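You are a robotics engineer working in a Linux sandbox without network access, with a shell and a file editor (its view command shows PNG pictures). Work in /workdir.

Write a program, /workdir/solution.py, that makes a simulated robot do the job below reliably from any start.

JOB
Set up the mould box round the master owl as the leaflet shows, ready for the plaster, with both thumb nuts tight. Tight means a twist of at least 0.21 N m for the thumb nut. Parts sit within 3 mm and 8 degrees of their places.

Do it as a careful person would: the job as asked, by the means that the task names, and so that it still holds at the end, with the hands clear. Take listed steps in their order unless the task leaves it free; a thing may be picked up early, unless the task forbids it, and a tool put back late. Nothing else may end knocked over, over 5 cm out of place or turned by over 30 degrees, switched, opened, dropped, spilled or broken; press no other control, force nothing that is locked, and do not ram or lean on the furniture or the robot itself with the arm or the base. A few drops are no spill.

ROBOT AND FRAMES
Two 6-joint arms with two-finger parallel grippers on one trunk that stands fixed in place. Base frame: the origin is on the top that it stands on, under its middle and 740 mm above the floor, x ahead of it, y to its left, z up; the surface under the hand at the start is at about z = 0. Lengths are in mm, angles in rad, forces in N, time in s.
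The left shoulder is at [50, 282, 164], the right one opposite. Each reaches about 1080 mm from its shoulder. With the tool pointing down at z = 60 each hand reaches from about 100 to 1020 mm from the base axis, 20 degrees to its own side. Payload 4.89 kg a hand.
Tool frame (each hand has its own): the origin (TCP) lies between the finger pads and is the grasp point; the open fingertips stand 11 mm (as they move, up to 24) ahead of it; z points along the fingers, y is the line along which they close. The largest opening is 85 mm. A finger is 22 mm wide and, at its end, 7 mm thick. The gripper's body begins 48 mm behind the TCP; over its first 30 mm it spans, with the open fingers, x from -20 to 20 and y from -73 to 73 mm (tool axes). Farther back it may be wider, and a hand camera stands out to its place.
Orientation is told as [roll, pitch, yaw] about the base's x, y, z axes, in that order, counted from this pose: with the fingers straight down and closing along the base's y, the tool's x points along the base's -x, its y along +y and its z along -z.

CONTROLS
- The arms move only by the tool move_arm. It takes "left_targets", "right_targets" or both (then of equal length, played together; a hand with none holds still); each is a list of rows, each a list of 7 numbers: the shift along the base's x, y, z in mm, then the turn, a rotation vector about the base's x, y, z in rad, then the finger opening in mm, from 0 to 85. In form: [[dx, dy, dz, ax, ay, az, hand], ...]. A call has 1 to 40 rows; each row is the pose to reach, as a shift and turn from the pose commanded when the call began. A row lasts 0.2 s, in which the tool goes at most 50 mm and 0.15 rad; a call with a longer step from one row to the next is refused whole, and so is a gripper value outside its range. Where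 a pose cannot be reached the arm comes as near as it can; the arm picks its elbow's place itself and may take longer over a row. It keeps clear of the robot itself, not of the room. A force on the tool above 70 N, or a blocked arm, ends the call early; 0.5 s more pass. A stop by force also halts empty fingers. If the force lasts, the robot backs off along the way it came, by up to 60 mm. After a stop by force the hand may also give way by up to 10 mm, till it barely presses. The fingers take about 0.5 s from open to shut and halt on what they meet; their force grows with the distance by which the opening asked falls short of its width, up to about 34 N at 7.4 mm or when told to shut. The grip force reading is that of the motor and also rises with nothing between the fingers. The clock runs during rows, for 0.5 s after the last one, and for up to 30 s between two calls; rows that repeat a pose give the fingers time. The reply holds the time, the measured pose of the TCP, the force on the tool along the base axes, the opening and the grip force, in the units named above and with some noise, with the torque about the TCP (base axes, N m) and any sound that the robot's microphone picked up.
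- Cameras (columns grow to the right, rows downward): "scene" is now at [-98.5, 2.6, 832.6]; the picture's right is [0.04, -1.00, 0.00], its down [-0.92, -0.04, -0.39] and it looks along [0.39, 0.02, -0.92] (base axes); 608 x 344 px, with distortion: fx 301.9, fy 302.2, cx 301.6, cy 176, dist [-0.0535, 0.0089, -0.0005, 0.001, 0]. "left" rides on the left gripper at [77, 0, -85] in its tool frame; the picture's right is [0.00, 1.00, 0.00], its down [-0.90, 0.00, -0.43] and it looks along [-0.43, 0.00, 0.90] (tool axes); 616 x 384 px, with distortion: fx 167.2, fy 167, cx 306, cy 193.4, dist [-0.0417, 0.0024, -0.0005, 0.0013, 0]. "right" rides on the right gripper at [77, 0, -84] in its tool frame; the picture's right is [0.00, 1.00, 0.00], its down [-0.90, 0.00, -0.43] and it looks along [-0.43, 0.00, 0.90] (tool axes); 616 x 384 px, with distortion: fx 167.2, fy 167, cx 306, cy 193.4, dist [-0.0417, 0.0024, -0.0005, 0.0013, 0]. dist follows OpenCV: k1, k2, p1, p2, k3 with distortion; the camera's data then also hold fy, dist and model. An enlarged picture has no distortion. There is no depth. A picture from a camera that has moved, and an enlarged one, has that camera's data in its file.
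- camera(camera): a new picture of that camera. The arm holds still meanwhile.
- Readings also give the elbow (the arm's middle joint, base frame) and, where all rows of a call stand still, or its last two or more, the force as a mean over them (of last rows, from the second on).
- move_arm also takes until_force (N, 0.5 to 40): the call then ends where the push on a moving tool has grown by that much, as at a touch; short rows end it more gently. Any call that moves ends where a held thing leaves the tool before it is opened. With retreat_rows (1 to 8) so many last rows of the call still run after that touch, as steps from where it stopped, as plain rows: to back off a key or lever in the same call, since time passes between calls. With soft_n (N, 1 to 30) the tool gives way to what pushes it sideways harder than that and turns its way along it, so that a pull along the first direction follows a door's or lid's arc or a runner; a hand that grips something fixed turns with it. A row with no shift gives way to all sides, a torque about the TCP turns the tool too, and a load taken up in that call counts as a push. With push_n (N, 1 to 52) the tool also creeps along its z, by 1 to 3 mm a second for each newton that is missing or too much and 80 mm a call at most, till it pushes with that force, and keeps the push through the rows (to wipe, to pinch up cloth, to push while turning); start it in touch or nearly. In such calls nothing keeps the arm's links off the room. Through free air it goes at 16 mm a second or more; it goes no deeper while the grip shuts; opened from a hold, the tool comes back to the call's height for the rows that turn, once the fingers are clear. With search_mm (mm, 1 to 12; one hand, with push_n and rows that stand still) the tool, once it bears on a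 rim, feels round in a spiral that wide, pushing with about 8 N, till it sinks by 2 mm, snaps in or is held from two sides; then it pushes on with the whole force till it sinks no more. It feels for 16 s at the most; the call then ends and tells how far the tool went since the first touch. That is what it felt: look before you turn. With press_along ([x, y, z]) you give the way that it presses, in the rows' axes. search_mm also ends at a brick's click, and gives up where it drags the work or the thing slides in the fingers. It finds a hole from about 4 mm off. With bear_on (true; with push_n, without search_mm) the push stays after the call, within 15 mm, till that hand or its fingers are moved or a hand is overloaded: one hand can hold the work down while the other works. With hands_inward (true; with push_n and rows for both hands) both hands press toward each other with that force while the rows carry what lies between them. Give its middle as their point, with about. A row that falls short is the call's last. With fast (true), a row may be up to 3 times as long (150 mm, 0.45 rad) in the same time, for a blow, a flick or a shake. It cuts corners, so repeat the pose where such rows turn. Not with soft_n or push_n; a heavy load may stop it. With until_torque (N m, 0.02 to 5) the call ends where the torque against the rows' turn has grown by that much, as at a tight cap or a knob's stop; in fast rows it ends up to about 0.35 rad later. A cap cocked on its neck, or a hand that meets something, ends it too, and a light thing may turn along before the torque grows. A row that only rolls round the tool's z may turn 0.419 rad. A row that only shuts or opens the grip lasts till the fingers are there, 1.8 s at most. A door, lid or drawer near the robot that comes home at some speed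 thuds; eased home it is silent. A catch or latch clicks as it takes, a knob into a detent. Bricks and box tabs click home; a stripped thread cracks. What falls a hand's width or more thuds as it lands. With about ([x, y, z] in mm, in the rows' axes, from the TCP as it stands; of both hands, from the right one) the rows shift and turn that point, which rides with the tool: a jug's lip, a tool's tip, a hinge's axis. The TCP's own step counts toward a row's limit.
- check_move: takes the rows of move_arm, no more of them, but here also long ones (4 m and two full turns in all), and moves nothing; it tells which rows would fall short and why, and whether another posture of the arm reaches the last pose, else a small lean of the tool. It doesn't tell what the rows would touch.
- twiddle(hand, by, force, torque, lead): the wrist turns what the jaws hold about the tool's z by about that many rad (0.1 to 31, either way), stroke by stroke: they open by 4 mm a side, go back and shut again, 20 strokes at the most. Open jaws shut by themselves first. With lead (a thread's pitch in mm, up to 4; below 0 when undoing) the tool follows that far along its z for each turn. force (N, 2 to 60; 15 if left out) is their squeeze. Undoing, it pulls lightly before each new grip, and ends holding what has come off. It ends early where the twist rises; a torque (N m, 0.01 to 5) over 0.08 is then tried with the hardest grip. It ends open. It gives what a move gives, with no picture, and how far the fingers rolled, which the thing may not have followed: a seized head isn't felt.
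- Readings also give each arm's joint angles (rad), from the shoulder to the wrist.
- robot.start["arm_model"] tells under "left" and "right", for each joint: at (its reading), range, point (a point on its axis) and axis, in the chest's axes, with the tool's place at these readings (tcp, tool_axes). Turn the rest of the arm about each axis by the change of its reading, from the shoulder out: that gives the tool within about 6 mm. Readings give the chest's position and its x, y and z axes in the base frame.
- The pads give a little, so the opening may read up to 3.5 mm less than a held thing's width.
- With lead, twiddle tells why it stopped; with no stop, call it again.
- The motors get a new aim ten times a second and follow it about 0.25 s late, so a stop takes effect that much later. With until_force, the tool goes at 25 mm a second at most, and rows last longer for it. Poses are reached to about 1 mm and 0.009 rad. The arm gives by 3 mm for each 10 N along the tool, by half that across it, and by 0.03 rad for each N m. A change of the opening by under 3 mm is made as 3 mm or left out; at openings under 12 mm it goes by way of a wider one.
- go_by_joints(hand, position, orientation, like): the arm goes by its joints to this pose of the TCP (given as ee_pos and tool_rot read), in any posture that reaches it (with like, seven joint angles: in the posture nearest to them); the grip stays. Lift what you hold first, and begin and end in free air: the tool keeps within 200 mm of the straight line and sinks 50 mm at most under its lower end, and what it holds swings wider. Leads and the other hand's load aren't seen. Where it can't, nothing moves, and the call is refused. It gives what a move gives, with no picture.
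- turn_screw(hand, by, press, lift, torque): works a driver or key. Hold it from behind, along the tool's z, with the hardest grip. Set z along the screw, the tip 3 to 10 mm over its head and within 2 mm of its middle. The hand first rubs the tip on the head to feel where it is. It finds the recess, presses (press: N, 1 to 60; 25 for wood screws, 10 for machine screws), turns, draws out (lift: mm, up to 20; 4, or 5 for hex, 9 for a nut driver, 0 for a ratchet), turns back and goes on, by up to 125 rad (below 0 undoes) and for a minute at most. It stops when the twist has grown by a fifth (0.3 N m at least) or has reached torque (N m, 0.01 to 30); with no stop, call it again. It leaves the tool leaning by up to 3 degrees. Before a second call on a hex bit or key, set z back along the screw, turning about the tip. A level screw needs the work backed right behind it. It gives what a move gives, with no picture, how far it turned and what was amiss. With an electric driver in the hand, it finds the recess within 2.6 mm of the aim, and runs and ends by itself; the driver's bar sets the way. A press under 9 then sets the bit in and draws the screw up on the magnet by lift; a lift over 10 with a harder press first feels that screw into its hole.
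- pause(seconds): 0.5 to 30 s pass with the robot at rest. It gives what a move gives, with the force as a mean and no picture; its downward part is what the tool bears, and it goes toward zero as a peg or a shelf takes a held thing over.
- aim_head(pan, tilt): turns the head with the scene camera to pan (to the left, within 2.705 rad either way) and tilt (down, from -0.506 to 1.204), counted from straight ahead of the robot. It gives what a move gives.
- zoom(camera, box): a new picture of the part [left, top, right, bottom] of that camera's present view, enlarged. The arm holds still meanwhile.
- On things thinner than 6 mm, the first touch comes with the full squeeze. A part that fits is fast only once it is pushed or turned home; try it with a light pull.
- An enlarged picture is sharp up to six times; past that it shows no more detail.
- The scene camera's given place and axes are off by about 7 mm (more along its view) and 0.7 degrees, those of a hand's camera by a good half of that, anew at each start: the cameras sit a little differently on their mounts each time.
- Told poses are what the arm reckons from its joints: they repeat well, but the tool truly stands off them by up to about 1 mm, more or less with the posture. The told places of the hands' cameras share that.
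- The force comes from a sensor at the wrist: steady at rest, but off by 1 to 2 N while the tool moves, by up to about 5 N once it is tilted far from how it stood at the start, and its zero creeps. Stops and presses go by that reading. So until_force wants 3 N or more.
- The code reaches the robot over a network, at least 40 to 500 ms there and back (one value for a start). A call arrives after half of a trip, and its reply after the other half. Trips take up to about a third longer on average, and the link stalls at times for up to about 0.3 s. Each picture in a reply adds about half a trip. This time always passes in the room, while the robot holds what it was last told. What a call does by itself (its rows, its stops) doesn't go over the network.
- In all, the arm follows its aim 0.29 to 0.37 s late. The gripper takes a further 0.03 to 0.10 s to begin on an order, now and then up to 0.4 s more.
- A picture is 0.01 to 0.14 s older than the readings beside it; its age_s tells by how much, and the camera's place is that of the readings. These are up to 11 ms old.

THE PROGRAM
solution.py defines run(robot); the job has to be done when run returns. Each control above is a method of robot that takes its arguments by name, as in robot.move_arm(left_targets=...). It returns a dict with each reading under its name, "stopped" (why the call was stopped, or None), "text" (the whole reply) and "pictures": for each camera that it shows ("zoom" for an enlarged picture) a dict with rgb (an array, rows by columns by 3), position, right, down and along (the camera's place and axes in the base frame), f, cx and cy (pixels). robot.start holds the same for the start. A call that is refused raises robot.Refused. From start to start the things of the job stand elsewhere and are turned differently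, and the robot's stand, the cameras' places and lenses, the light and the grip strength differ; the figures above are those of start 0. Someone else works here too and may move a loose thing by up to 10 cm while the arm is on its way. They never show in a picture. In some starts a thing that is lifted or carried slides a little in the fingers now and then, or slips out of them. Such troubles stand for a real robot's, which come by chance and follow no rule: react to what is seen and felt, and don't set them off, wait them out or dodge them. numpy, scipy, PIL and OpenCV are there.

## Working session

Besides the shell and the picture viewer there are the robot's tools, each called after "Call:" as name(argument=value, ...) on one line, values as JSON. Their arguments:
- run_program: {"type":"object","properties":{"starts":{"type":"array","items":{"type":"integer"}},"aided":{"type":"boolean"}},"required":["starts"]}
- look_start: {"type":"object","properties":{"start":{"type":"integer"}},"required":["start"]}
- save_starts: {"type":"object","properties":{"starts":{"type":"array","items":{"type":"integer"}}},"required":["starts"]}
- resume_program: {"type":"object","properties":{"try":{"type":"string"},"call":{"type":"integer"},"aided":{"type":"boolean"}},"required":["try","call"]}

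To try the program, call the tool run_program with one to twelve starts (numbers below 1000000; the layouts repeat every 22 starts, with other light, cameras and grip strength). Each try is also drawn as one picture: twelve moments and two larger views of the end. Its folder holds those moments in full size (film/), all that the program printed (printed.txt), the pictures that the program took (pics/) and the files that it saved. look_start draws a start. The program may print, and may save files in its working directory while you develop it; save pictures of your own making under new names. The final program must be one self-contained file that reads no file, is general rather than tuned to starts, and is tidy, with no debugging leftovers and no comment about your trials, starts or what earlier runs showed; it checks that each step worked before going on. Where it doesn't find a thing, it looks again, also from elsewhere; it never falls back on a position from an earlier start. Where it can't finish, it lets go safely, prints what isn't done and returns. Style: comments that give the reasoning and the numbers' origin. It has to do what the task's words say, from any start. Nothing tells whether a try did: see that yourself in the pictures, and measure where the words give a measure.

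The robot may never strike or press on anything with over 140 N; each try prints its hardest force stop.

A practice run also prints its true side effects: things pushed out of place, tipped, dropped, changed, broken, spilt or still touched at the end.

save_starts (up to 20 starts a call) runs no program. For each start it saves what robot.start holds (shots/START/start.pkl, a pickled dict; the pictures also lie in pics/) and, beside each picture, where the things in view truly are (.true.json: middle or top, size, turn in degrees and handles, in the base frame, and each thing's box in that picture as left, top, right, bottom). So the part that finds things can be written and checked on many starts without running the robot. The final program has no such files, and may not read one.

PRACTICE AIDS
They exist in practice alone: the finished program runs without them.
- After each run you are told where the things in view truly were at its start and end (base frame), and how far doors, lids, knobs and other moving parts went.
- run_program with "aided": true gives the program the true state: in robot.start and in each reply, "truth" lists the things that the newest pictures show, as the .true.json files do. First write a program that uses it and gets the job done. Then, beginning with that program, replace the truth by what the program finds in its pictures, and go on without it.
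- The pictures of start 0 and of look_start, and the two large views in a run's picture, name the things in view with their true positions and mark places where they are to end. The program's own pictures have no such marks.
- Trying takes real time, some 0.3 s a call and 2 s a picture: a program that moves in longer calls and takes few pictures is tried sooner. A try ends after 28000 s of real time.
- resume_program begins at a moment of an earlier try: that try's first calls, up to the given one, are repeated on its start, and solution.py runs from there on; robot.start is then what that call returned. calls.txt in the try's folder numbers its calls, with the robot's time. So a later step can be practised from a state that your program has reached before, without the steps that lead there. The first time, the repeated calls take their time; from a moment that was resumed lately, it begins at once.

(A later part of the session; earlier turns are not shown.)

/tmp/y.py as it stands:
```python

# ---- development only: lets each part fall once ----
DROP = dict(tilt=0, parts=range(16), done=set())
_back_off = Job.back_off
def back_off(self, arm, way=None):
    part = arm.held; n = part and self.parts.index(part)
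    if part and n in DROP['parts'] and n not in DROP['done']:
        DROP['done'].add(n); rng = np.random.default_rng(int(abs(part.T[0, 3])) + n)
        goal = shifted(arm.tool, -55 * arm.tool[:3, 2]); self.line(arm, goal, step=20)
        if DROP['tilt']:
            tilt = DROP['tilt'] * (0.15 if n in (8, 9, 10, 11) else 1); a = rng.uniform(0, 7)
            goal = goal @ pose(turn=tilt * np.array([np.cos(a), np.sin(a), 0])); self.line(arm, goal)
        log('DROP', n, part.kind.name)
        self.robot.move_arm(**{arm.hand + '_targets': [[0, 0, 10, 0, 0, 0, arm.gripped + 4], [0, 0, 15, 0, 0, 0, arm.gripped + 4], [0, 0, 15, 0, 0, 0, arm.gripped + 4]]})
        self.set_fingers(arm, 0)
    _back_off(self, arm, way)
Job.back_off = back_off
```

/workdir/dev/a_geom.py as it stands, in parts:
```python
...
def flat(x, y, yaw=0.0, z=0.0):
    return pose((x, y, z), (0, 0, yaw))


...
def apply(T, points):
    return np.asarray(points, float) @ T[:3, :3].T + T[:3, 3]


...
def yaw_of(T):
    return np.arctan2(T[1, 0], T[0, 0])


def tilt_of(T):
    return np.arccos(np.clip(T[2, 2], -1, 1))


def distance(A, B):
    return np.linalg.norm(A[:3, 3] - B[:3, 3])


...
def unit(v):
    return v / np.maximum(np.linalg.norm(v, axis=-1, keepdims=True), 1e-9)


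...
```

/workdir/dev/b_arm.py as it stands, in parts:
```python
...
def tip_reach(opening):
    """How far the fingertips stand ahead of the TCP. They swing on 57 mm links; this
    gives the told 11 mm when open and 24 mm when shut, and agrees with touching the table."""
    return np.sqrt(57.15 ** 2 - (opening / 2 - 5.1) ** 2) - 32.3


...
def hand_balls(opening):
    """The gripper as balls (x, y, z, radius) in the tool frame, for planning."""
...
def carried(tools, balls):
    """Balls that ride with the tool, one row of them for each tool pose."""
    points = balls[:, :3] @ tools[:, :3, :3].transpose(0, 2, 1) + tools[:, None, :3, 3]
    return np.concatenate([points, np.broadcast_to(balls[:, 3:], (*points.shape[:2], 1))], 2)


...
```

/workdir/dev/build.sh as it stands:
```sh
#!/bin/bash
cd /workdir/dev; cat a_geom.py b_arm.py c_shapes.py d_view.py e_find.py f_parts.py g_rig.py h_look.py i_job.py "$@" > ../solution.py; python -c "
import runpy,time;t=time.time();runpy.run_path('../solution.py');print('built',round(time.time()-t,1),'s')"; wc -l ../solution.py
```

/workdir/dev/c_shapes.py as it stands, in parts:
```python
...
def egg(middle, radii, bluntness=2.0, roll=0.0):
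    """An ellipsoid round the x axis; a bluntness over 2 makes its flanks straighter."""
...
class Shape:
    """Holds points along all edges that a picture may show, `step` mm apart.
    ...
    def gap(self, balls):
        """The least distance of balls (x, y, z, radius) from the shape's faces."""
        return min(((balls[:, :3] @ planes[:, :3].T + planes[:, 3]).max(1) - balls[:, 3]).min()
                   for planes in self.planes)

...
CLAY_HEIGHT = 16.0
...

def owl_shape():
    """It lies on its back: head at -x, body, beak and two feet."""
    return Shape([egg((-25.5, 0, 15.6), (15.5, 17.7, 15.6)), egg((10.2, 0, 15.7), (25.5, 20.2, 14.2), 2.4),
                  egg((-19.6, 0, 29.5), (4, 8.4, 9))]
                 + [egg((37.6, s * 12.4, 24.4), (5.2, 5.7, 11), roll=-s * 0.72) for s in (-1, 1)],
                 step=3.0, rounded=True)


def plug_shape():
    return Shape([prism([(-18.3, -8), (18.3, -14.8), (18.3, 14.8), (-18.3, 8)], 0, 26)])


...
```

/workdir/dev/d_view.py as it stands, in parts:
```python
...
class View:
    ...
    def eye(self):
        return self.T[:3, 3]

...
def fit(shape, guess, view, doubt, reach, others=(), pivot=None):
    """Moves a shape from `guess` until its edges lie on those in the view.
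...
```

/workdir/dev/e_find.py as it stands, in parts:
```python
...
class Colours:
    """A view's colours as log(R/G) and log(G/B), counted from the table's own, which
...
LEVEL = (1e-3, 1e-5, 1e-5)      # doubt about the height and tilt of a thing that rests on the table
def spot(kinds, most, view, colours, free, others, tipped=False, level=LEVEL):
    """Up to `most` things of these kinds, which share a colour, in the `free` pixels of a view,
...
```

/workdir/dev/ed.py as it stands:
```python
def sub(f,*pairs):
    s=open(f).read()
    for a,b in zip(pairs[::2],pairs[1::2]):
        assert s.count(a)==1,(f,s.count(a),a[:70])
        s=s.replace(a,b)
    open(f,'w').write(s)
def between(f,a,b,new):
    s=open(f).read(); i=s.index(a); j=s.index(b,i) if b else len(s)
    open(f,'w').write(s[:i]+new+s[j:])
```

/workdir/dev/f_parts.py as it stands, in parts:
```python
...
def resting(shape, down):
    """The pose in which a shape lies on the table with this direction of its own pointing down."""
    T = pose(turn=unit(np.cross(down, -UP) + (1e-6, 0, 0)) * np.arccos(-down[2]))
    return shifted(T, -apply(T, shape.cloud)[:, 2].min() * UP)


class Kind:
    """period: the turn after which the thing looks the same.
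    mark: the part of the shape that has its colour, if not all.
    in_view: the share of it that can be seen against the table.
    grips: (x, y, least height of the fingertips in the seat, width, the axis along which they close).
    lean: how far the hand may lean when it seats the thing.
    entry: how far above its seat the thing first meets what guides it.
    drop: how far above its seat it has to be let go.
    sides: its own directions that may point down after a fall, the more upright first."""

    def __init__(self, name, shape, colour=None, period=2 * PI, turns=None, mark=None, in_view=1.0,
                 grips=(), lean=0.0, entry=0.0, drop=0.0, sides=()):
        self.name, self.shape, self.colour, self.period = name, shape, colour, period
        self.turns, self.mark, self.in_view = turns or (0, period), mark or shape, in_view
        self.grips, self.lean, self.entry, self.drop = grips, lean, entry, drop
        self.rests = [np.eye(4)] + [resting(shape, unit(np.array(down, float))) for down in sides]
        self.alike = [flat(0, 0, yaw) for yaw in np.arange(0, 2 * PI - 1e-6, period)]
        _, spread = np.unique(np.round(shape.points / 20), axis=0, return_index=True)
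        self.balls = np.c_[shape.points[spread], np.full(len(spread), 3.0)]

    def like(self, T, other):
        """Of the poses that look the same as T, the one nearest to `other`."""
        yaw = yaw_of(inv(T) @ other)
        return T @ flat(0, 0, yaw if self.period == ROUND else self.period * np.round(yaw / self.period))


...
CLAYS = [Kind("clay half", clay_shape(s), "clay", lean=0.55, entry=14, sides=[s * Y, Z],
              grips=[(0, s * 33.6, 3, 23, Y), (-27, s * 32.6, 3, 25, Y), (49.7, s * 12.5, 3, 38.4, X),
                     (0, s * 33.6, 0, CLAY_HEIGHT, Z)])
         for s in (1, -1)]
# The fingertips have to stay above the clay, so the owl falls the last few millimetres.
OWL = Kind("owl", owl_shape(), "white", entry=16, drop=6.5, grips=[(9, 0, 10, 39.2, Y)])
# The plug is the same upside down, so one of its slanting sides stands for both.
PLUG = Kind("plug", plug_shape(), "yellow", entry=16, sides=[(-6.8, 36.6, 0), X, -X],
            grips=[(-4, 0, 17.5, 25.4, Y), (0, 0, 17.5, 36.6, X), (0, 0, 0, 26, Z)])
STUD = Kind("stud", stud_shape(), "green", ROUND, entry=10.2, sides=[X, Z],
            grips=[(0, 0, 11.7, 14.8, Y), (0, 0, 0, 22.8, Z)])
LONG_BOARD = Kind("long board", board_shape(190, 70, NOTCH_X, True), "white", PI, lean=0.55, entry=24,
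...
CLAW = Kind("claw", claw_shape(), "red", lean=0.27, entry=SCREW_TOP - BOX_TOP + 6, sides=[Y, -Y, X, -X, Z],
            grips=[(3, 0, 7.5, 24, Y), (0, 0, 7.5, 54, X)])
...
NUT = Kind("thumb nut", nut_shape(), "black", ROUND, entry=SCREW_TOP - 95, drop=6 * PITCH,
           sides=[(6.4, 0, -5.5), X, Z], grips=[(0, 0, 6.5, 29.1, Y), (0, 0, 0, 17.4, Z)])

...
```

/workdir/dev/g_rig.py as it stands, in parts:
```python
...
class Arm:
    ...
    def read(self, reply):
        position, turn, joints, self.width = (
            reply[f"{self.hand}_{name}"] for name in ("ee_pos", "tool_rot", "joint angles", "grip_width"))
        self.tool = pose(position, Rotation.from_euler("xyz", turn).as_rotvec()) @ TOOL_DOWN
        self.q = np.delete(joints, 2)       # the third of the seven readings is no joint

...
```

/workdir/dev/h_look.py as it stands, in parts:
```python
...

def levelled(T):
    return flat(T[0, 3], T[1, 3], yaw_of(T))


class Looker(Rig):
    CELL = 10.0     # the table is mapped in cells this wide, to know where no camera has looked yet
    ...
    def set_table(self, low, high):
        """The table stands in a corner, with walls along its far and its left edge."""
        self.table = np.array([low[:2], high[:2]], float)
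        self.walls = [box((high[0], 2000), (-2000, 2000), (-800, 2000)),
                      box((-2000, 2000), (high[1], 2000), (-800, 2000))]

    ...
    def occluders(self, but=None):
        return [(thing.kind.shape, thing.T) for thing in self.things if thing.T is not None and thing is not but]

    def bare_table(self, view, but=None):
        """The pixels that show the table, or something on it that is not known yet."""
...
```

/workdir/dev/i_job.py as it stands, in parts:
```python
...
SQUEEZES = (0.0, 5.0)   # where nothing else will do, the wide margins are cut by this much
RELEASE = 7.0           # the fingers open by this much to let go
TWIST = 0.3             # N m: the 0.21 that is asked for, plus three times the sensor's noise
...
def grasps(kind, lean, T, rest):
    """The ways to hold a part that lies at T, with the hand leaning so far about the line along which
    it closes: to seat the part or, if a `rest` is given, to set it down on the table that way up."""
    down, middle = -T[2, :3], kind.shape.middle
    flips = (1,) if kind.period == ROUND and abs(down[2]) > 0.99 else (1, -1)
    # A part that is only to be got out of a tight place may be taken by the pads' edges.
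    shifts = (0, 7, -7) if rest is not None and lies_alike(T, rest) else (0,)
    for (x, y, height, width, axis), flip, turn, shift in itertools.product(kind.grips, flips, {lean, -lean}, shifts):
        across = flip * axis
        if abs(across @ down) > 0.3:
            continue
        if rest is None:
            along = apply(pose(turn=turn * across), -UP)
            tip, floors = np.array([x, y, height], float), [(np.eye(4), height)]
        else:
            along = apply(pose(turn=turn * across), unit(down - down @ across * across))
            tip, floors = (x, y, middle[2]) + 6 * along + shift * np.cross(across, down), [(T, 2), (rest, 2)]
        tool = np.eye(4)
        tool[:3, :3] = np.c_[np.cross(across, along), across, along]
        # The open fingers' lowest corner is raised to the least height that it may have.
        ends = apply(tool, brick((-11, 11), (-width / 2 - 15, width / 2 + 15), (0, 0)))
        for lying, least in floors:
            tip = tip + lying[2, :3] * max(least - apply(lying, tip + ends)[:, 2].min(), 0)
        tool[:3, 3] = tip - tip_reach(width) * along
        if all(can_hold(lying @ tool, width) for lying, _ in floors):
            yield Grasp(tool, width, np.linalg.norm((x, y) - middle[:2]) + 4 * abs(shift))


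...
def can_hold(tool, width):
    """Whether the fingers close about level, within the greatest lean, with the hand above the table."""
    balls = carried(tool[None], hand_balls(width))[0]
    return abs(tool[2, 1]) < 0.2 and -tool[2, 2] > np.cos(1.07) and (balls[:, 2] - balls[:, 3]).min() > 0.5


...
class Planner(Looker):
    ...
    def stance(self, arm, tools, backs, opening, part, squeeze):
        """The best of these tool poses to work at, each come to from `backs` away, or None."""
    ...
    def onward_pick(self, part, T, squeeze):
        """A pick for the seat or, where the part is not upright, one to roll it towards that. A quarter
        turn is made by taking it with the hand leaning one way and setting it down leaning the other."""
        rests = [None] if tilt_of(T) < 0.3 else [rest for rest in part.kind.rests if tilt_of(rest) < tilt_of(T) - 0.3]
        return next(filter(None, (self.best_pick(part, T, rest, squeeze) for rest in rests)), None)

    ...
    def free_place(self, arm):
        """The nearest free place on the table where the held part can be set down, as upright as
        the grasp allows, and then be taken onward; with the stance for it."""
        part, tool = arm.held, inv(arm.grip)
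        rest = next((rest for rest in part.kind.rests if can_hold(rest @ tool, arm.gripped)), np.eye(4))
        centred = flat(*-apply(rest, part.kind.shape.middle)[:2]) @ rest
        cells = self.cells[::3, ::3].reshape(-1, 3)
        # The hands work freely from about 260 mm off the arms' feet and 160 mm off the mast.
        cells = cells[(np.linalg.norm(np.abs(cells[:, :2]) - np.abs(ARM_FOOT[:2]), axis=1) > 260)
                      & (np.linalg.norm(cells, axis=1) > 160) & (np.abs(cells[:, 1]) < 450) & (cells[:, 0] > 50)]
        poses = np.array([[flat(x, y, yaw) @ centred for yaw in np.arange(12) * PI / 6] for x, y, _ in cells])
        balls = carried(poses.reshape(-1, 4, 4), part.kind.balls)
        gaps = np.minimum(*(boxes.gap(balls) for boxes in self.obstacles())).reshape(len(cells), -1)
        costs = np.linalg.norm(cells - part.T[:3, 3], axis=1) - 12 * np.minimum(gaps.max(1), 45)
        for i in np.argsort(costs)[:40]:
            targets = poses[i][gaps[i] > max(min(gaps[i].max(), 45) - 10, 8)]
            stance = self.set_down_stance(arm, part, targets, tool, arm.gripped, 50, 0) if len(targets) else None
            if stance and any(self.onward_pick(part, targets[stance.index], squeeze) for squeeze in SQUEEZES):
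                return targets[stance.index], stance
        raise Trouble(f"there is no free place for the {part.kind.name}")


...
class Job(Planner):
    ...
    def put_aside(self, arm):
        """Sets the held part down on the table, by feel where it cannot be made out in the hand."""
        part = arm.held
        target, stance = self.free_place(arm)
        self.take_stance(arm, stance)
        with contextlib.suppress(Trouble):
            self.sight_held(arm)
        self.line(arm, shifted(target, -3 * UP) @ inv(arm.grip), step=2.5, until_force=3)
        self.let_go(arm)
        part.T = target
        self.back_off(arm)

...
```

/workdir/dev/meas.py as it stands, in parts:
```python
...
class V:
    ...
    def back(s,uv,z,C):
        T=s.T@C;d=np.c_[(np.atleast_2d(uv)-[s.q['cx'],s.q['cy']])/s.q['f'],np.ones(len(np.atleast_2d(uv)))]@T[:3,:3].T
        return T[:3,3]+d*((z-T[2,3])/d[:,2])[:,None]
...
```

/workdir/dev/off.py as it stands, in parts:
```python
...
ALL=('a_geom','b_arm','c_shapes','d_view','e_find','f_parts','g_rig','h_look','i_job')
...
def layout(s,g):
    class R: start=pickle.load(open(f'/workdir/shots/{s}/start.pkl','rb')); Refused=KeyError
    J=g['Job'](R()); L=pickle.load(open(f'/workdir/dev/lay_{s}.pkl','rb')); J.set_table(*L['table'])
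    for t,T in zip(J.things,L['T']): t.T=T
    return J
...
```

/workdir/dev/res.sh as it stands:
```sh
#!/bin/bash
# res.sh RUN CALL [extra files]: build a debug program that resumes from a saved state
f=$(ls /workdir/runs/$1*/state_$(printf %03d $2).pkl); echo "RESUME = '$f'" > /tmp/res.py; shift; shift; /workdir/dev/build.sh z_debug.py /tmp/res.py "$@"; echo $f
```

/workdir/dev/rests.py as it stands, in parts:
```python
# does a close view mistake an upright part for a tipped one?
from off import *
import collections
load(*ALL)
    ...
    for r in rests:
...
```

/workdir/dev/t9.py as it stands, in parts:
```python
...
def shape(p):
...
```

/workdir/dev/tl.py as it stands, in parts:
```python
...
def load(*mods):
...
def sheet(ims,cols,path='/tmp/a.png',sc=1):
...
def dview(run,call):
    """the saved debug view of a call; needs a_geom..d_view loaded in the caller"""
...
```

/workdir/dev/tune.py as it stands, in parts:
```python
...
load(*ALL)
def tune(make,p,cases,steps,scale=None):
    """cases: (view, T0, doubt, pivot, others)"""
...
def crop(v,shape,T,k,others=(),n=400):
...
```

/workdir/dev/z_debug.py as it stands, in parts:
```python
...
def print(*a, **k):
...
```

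```bash
cd /workdir/dev; cat > /tmp/o.py <<'E'
from tune import *
def make(hx,hz,ha,hb,hc,bx,bz,ba,bb,bc,bl,kx,kz,ka,kb,kc,fx,fy,fz,fa,fb,fc,fr):
    return Shape([egg((hx, 0, hz), (ha, hb, hc)), egg((bx, 0, bz), (ba, bb, bc), bl), egg((kx, 0, kz), (ka, kb, kc))]
                 + [egg((fx, s * fy, fz), (fa, fb, fc), roll=-s * fr) for s in (-1, 1)], step=3.0, rounded=True)
p=[-25.5,15.8,15.5,17.7,15.6, 10.2,17,25.5,20.2,17,2.4, -19.6,31,4,8.4,9, 37.6,12.4,24.4,5.2,5.7,11,.72]
cases=[]
for run,call in (('023_start27',182),('023_start27',205),('023_start27',185),('023_start30',187),('023_start30',193),('023_start30',184)):
    v,d=dview(run,call); T0=d['before'][6] if d['before'][6] is not None else d['things'][6][1]
    best=None; sh=make(*p)
    for s in (1,-1):
        r=resting(sh,s*Y); r=flat(0,-apply(r,(0,0,15.7))[1])@r
        for dy in (-4,0,4):
            T,e=fit(sh,T0@flat(0,dy)@r,v,(4,4,.01,1e-3,1e-3,.2),4)
            if best is None or e>best[1]: best=(T,e)
    cases.append((v,best[0],(3,3,.5,.02,.02,.1),None,()))
n=len(cases)
import os
for f in sorted(glob.glob('../runs/021*/d*sight_owl*.pkl'))[:4]+sorted(glob.glob('../runs/021*/d*check_owl*.pkl'))[:2]+sorted(glob.glob('../runs/021*/d*held_owl*.pkl'))[:6:2]:
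    v,d=dview(f.split('/')[2],int(f.split('/')[3][1:4])) if 'check' not in f else dview(f.split('/')[2],int(f.split('/')[3][1:4]))
    T=d['things'][6][1]
    if T is None: continue
    J=layout(0,globals())
    for th,(nm,TT) in zip(J.things,d['things']): th.T=TT
    cases.append((v,T,(2,2,*LEVEL,.1) if 'sight' in f else (2,2,.3,.01,.01,.05),None,J.occluders(J.things[6]) if 'check' in f else ()))
print(len(cases))
sc=[1]*23; sc[10]=.15; sc[22]=.08; sc[0]=0
p,Ts=tune(make,p,cases,(1,.5,.25),sc)
sh=make(*p)
print([round(fit(sh,T,c[0],c[2],1.5,c[4])[1],2) for c,T in zip(cases,Ts)], [round(fit(OWL.shape,T,c[0],c[2],1.5,c[4])[1],2) for c,T in zip(cases,Ts)])
print(sh.cloud.min(0),sh.cloud.max(0))
sheet([crop(c[0],sh,T,3.6,c[4],330) for c,T in zip(cases,Ts)],5)
E
time PYTHONPATH=.:$PYTHONPATH python /tmp/o.py
```

```text
15
0.887 [-25.5, 16.8, 14.5, 17.7, 15.6, 9.2, 17.0, 25.5, 20.2, 16.0, 2.25, -19.6, 32.0, 4.0, 8.4, 9.0, 36.6, 12.4, 24.4, 5.2, 5.7, 11.0, 0.72]
0.761 [-25.5, 17.3, 15.0, 17.2, 16.1, 9.2, 17.0, 25.5, 20.2, 16.0, 2.25, -20.1, 32.0, 4.0, 8.4, 9.5, 36.6, 12.4, 24.4, 5.2, 6.2, 11.0, 0.68]
0.71 [-25.5, 17.55, 15.0, 17.2, 16.1, 9.45, 17.0, 25.5, 20.2, 15.75, 2.29, -20.1, 32.25, 3.75, 8.4, 9.5, 36.6, 12.4, 25.15, 5.2, 6.2, 11.0, 0.68]
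[0.69, 0.69, 0.81, 0.73, 0.73, 0.76, 0.78, 0.89, 0.84, 0.81, 0.86, 0.87, 0.89, 0.88, 0.87] [0.43, 0.47, 0.69, 0.43, 0.51, 0.61, 0.8, 0.83, 0.83, 0.83, 0.95, 0.86, 0.8, 0.73, 0.75]
[-40.5  -20.8    1.25] [41.8  20.8  41.75]
real	1m14.237s
user	1m29.783s
sys	0m0.324s
```

View /tmp/a.png

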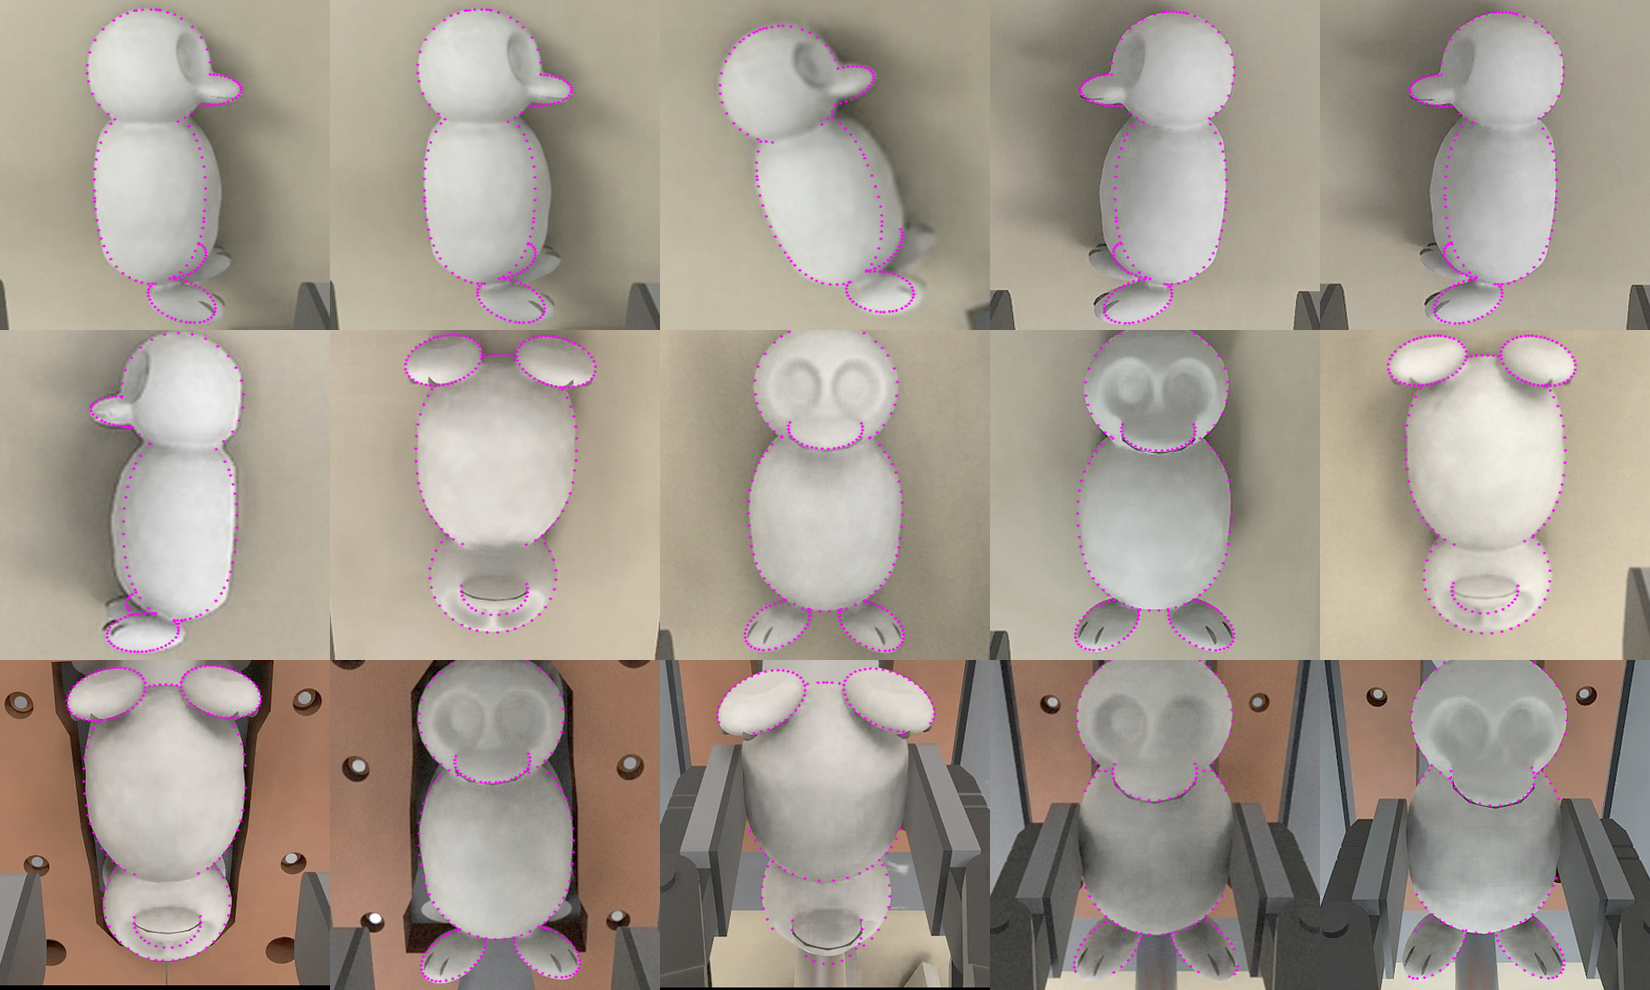

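```bash
cd /workdir/dev; python - <<'E'
s=open('/tmp/o.py').read()
s=s.replace("return Shape([egg((hx","return Shape([np.maximum(x,(-99,-99,0)) for x in [egg((hx").replace("for s in (-1, 1)], step=3.0","for s in (-1, 1)]], step=3.0")
s=s.replace("p=[-25.5,15.8,15.5,17.7,15.6, 10.2,17,25.5,20.2,17,2.4, -19.6,31,4,8.4,9, 37.6,12.4,24.4,5.2,5.7,11,.72]","p=[-25.5,15,15.3,17.5,17, 10,15,25.5,20.2,20,2.3, -19.8,30,3.8,8.4,9.5, 37.2,12.4,24,5.2,6.2,11,.68]")
open('/tmp/o.py','w').write(s)
E
time PYTHONPATH=.:$PYTHONPATH python /tmp/o.py
```

```text
15
0.724 [-25.5, 15.0, 15.3, 17.5, 16.0, 10.0, 14.0, 25.5, 20.2, 19.0, 2.3, -19.8, 29.0, 3.8, 8.4, 9.5, 37.2, 12.4, 24.0, 5.2, 6.2, 11.0, 0.68]
0.664 [-25.5, 15.0, 15.3, 17.5, 16.5, 10.0, 14.5, 25.5, 20.2, 19.0, 2.3, -19.8, 29.5, 3.8, 8.4, 9.5, 37.7, 12.4, 24.0, 5.2, 6.2, 11.0, 0.68]
0.65 [-25.5, 15.25, 15.3, 17.5, 16.25, 10.0, 14.5, 25.5, 20.2, 19.0, 2.3, -19.55, 29.5, 3.8, 8.4, 9.5, 37.7, 12.4, 24.0, 5.2, 6.2, 11.0, 0.68]
[0.75, 0.71, 0.84, 0.74, 0.77, 0.86, 0.81, 0.84, 0.8, 0.81, 0.88, 0.85, 0.86, 0.88, 0.88] [0.5, 0.47, 0.69, 0.45, 0.49, 0.61, 0.8, 0.83, 0.83, 0.83, 0.97, 0.86, 0.81, 0.75, 0.74]
[-40.8 -20.8   0. ] [42.9 20.8 39. ]
real	1m6.906s
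user	1m22.918s
sys	0m0.337s
```

View /tmp/a.png

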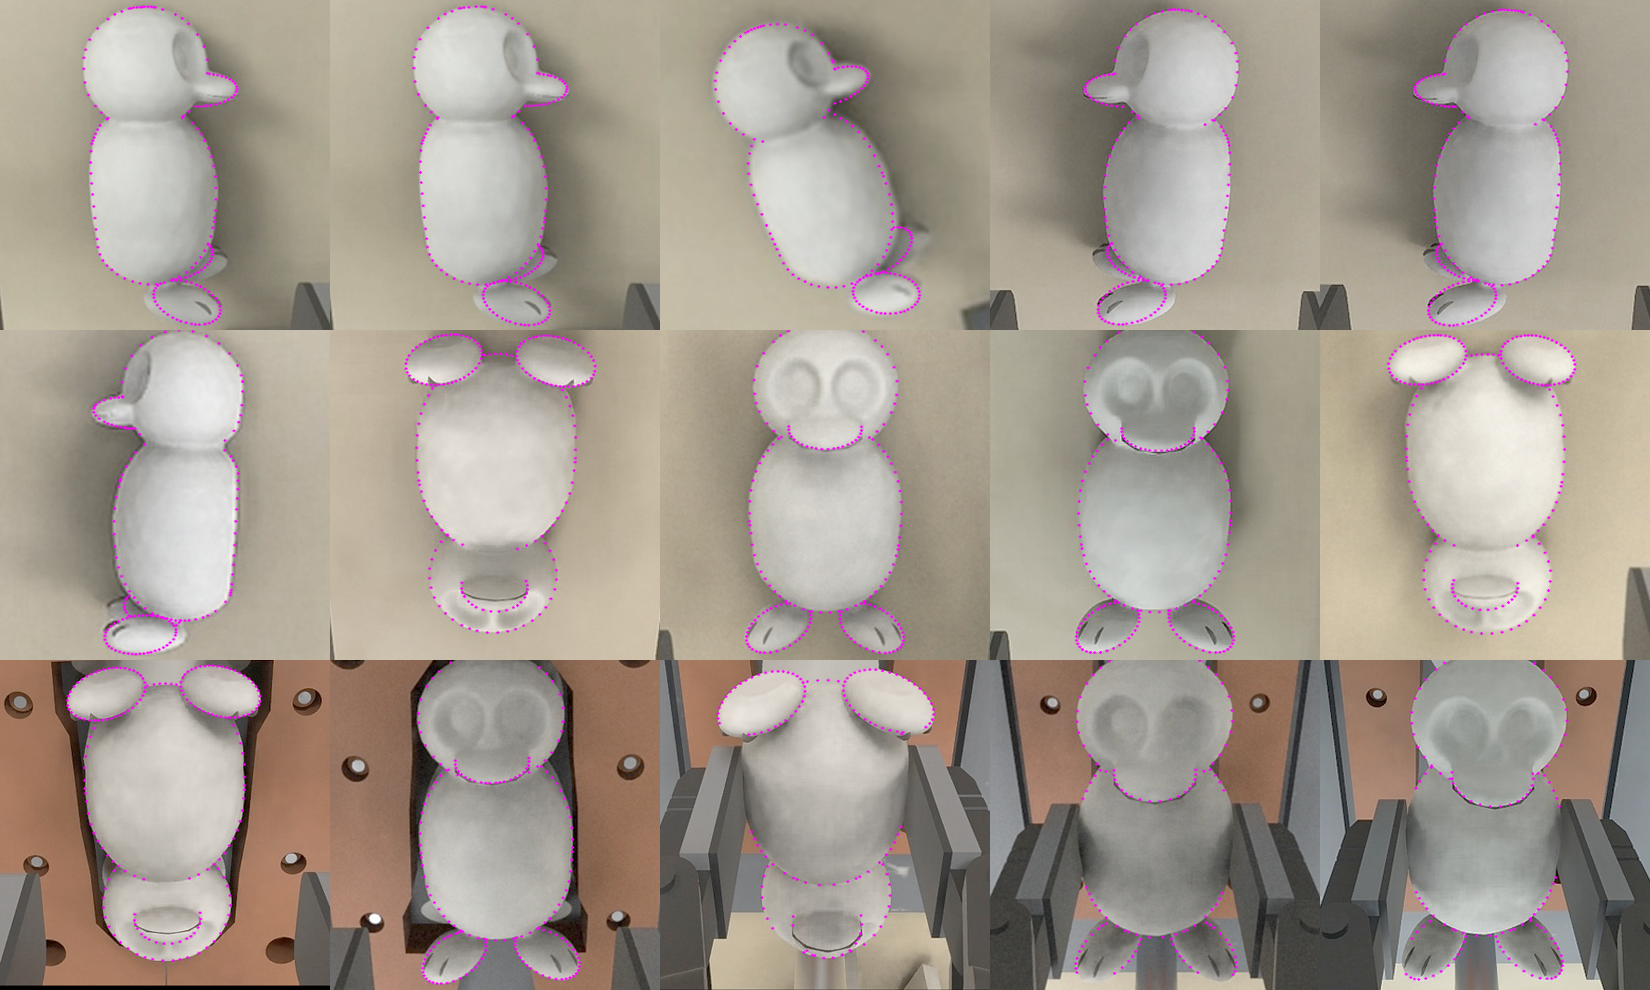

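```bash
cd /workdir/dev; mkdir -p bak2; cp [a-i]_*.py bak2/; cat > /tmp/p.py <<'E'
from ed import *
between('c_shapes.py','def owl_shape','def plug_shape','''def owl_shape():
    """It lies on its flat back: head at -x, body, beak and two feet."""
    eggs = [egg((-25.5, 0, 15.3), (15.3, 17.5, 16.3)), egg((10, 0, 14.5), (25.5, 20.2, 19), 2.3),
            egg((-19.6, 0, 29.5), (3.8, 8.4, 9.5))]
    eggs += [egg((37.7, s * 12.4, 24), (5.2, 6.2, 11), roll=-s * 0.68) for s in (-1, 1)]
    return Shape([np.maximum(points, (-np.inf, -np.inf, 0)) for points in eggs], step=3.0, rounded=True)


''')
sub('f_parts.py',
'''    grips: (x, y, least height of the fingertips in the seat, width, the axis along which they close).
''','''    grips: (x, y, height, width, the axis along which the fingers close). With a level axis the height
        is the least one of the fingertips in the seat; otherwise it is that of the middle between them.
''',
'''    sides: its own directions that may point down after a fall, the more upright first."""''',
'''    sides: its own directions that may point down after a fall or on the way back, the more upright first."""''',
'''        self.rests = [np.eye(4)] + [resting(shape, unit(np.array(down, float))) for down in sides]
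''','''        self.stages = [np.eye(4)] + [resting(shape, unit(np.array(down, float))) for down in sides]
        self.rests = [T for T in self.stages if np.allclose(settled(T), T)]
''',
'''class Kind:''','''def settled(T):
    """What is let go on the table within half a radian of upright falls upright."""
    return levelled(T) if tilt_of(T) < 0.5 else T


class Kind:''',
'(0, s * 33.6, 0, CLAY_HEIGHT, Z)','(0, s * 33.6, 8, CLAY_HEIGHT, Z)',
'(0, 0, 0, 26, Z)','(0, 0, 13, 26, Z)','(0, 0, 0, 22.8, Z)','(0, 0, 11.4, 22.8, Z)','(0, 0, 0, 17.4, Z)','(0, 0, 8.7, 17.4, Z)',
'''OWL = Kind("owl", owl_shape(), "white", entry=16, drop=6.5, grips=[(9, 0, 10, 39.2, Y)])
''','''# On its side it is too long to be held by its ends; held aslant, it can be rolled to within 25 degrees of its back.
OWL = Kind("owl", owl_shape(), "white", entry=16, drop=6.5, sides=[(0, 0.42, -0.9), (0, -0.42, -0.9), Y, -Y],
           grips=[(9, 0, 10, 39.2, Y)] + [(9, 0, 14.5, 39, 0.54 * s * Y + 0.8417 * Z) for s in (1, -1)])
''')
sub('h_look.py','''def levelled(T):
    return flat(T[0, 3], T[1, 3], yaw_of(T))


''','')
sub('a_geom.py','''def distance(A, B):''','''def levelled(T):
    return flat(T[0, 3], T[1, 3], yaw_of(T))


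def distance(A, B):''')
sub('i_job.py',
'''RELEASE = 7.0 ''','''SLOPE = 0.6             # a steeper line of closing would put the lower finger into the table
RELEASE = 7.0 ''',
'abs(across @ down) > 0.3','abs(across @ down) > SLOPE',
'''            tip, floors = (x, y, middle[2]) + 6 * along + shift * np.cross(across, down), [(T, 2), (rest, 2)]
''','''            tip = (x, y, height if axis[2] else middle[2]) + 6 * along + shift * np.cross(across, down)
            floors = [(T, 2), (rest, 2)]
''',
'''            tip = tip + lying[2, :3] * max(least - apply(lying, tip + ends)[:, 2].min(), 0)
''','''            up = lying[2, :3] - lying[2, :3] @ across * across
            tip = tip + up / max(up @ up, 0.1) * max(least - apply(lying, tip + ends)[:, 2].min(), 0)
''',
'abs(tool[2, 1]) < 0.2 and','abs(tool[2, 1]) < SLOPE and',
'''[rest for rest in part.kind.rests if tilt_of(rest) < tilt_of(T) - 0.3]''','''[rest for rest in part.kind.stages if tilt_of(rest) < tilt_of(T) - 0.3]''',
'''for rest in part.kind.rests if can_hold''','''for rest in part.kind.stages if can_hold''',
'''self.onward_pick(part, targets[stance.index], squeeze)''','''self.onward_pick(part, settled(targets[stance.index]), squeeze)''',
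'''        part.T = target
''','''        part.T = settled(target)
''')
E
PYTHONPATH=.:$PYTHONPATH python /tmp/p.py; cat cov2.py; ls ../runs/023_start27/state* ../runs/023_start30/state* | head -20; cat > /tmp/o.py <<'E'
from off import *
load(*ALL)
print([ (-T[2,:3]).round(2) for T in OWL.rests],[len(k.rests) for k in (PLUG,STUD,NUT,CLAW,*CLAYS)])
for st in OWL.stages[:3]:
  for lean in (0,.26):
    for g in grasps(OWL,lean,OWL.rests[1],st):
        tip=apply(g.tool,(0,0,tip_reach(g.width))); print(-st[2,:3],lean,'tip',tip,'beyond centre',(tip-(9,0,14.5))@g.tool[:3,2], OWL.shape.gap(carried(g.tool[None],hand_balls(48))[0]))
J=layout(0,globals()); t=J.things[6]
for run,call in (('023_start27',166),('023_start27',182),('023_start27',185),('023_start27',191),('023_start30',187),('023_start30',184)):
    v,d=dview(run,call)
    for th,(n,T) in zip(J.things,d['things']): th.T=T
    J.set_table((-140,-700),(760,700)); free=J.bare_table(v,t); c=Colours(v,free)
    print(run,call,[(round(q,2),T[:3,3],-T[2,:3]) for q,k,T in spot([OWL],1,v,c,free,J.occluders(t),True)])
E
PYTHONPATH=.:$PYTHONPATH python /tmp/o.py;  python rests.py '021*' | grep -i owl
```

```text
# righting plans for tumbled parts, dropped near their start places
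from off import *
load(*ALL)
rng=np.random.default_rng(1); import collections; stat=collections.defaultdict(list)
for s in eval(sys.argv[1]):
    J=layout(s,globals()); J.forget_cover(); t0=time.time(); out=[]
    for n,part in enumerate(J.parts):
        if part.T is not None and len(part.kind.rests)>1 and n in (3,4,5,6,7,12,14):
            T0=part.T; k=1 if part.kind is STUD else rng.integers(1,len(part.kind.rests)); rest=part.kind.rests[k]
            for _ in range(50):
                part.T=turned(shifted(rest,apply(T0,part.kind.shape.middle)*(1,1,0)-apply(rest,part.kind.shape.middle)*(1,1,0)+(*rng.normal(0,20,2),0)),part.kind.shape.middle,[rng.uniform(0,7)])[0]
                if min(b.gap(carried(part.T[None],part.kind.balls))[0] for b in J.obstacles(part))>-2: break
            if len(sys.argv)>2:     # slide on until something is touched
                way=flat(0,0,rng.uniform(0,7))[:3,0]; O=J.obstacles(part); feet=[l for h in SIDE for l in capsules(h,np.zeros(6))[:1]]
                for _ in range(int(sys.argv[2])):
                    B=carried(part.T[None],np.c_[part.kind.shape.cloud,np.zeros(len(part.kind.shape.cloud))])
                    if min(*(b.gap(B)[0] for b in O),link_gap(B,feet)[0])<1: break
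                    part.T=shifted(part.T,way)
                else: part.T=J.seat_of(part); continue
            word=''; where=part.T[:2,3].copy()
            try:
                for step in range(6):
                    p=J.plan(part); word+=p.arm.hand[0].upper()+'%d'%round(np.arccos(min(-p.stance.tool[2,2],1))/.26)
                    if p.to_seat: break
                    a=p.arm; a.held,a.grip,a.gripped=part,inv(p.grasp.tool),p.grasp.width; part.T=p.stance.tool@a.grip
                    try: T,st=J.free_place(a)
                    finally: a.held=None
                    part.T=T; word+='>%d '%round(tilt_of(T)/1.57)
                else: word+='LOOP'
            except Trouble as e: word+='FAIL(%s %d %d)'%(str(e)[:7],*where)
            out.append('%s%d:%s'%(part.kind.name[:4],k,word))
        part.T=J.seat_of(part)
    print(s,' | '.join(out),'%.0fs'%(time.time()-t0),flush=True)
../runs/023_start27/state_067.pkl
../runs/023_start27/state_078.pkl
../runs/023_start27/state_115.pkl
../runs/023_start27/state_128.pkl
../runs/023_start27/state_152.pkl
../runs/023_start27/state_163.pkl
../runs/023_start27/state_224.pkl
../runs/023_start27/state_294.pkl
../runs/023_start27/state_364.pkl
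../runs/023_start27/state_434.pkl
../runs/023_start27/state_504.pkl
../runs/023_start27/state_574.pkl
../runs/023_start27/state_655.pkl
../runs/023_start27/state_714.pkl
../runs/023_start27/state_784.pkl
../runs/023_start27/state_854.pkl
../runs/023_start27/state_924.pkl
../runs/023_start27/state_994.pkl
../runs/023_start30/state_069.pkl
../runs/023_start30/state_084.pkl
[array([-0., -0., -1.]), array([-0.,  1., -0.]), array([-0., -1., -0.])] [4, 3, 4, 6, 3, 3]
[-0.    0.42 -0.91] 0 tip [ 9.   -2.21 15.92] beyond centre -2.62759788484736 5.146060268796192
[-0.    0.42 -0.91] 0 tip [ 9.   -2.21 15.92] beyond centre -2.62759788484736 5.146060268796192
[-0.    0.42 -0.91] 0.26 tip [ 7.46 -4.59 17.45] beyond centre -4.875647491850812 5.689142451022392
[-0.    0.42 -0.91] 0.26 tip [10.54 -4.59 17.45] beyond centre -4.875647491850812 5.812732451022392
[-0.    0.42 -0.91] 0.26 tip [10.54 -4.59 17.45] beyond centre -4.875647491850812 5.812732451022392
[-0.    0.42 -0.91] 0.26 tip [ 7.46 -4.59 17.45] beyond centre -4.875647491850812 5.689142451022392
023_start27 166 [(np.float64(0.73), array([ 280.73, -204.  ,   20.8 ]), array([ 0.,  1., -0.]))]
023_start27 182 [(np.float64(0.75), array([ 280.14, -204.11,   20.8 ]), array([-0.,  1., -0.]))]
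023_start27 185 [(np.float64(0.76), array([ 279.89, -204.36,   20.8 ]), array([-0.,  1., -0.]))]
023_start27 191 [(np.float64(0.78), array([ 280.9 , -203.68,   20.8 ]), array([-0.,  1., -0.]))]
023_start30 187 [(np.float64(0.75), array([ 328.45, -409.92,   20.8 ]), array([-0., -1., -0.]))]
023_start30 184 [(np.float64(0.82), array([ 328.08, -410.01,   20.8 ]), array([-0., -1., -0.]))]
('owl', 0) 10 q mean/min 0.85 0.83 margin mean/min 0.79 0.28
```

```bash
cd /workdir/dev; sed "s/TILT/0/; s/PARTS/range(3,16)/" y_drop.py > /tmp/y.py; ./res.sh 023_start27 163 /tmp/y.py; sed -n 161,165p ../runs/023_start27/calls.txt | cut -c1-150
```

```text
built 0.5 s
2067 ../solution.py
/workdir/runs/023_start27/state_163.pkl
161 180.2 s move_arm
162 181.8 s move_arm
163 184.7 s move_arm
164 184.9 s check_move
165 186.1 s move_arm
```

Call:
resume_program(try="023_start27", call=163, aided=true)

```text
start 27: the program ran to its end; ended at 1686 s after 852 calls; force stops 0; side effects: none; picture: runs/024_start27/film.png
truly, at the start (base frame, mm): mould base middle [359.0, -1.0, 57.0], turned -67.0 degrees; long mould board middle [440.0, 308.0, 41.0], turned -68.0 degrees; short mould board middle [354.0, 273.0, 37.0], turned -68.0 degrees; long mould board middle [482.0, 325.0, 41.0], turned -68.0 degrees; short mould board middle [397.0, 291.0, 37.0], turned -68.0 degrees; clay bed half middle [21.0, -153.0, 8.0], turned 149.0 degrees; clay bed half middle [143.0, -19.0, 8.0], turned -99.0 degrees; master owl middle [266.0, -226.0, 19.0], turned 16.0 degrees; register stud middle [255.0, -361.0, 12.0], turned -179.0 degrees; register stud middle [521.0, -323.0, 12.0], turned -86.0 degrees; register stud middle [349.0, -304.0, 12.0], turned 119.0 degrees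; register stud middle [511.0, -248.0, 12.0], turned 36.0 degrees; clamp claw middle [-5.0, -261.0, 9.0], turned -54.0 degrees; clamp claw middle [350.0, -386.0, 9.0], turned 119.0 degrees; thumb nut middle [74.0, 53.0, 9.0], turned -111.0 degrees; thumb nut middle [108.0, 112.0, 9.0], turned 19.0 degrees
truly, at the end (base frame, mm): mould base middle [358.0, -1.0, 57.0], turned -67.0 degrees; long mould board middle [312.0, -21.0, 49.0], turned -67.0 degrees; short mould board middle [328.0, 67.0, 53.0], turned -157.0 degrees; long mould board middle [404.0, 19.0, 49.0], turned -67.0 degrees; short mould board middle [387.0, -69.0, 53.0], turned 23.0 degrees; clay bed half middle [338.0, -10.0, 30.0], turned -67.0 degrees; clay bed half middle [378.0, 8.0, 30.0], turned -67.0 degrees; master owl middle [354.0, 9.0, 41.0], turned -69.0 degrees; pouring plug middle [378.0, -47.0, 35.0], turned -67.0 degrees; register stud middle [348.0, -60.0, 40.0], turned -92.0 degrees; register stud middle [408.0, -34.0, 40.0], turned -168.0 degrees; register stud middle [306.0, 36.0, 40.0], turned -50.0 degrees; register stud middle [367.0, 61.0, 40.0], turned -90.0 degrees; clamp claw middle [393.0, -83.0, 87.0], turned -67.0 degrees; clamp claw middle [323.0, 80.0, 87.0], turned 113.0 degrees; thumb nut middle [320.0, 89.0, 104.0], turned -118.0 degrees
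The mould box is set up, with both thumb nuts tight.
[1015] END 1686 s xxxxxxxxxxxxxxxx
```

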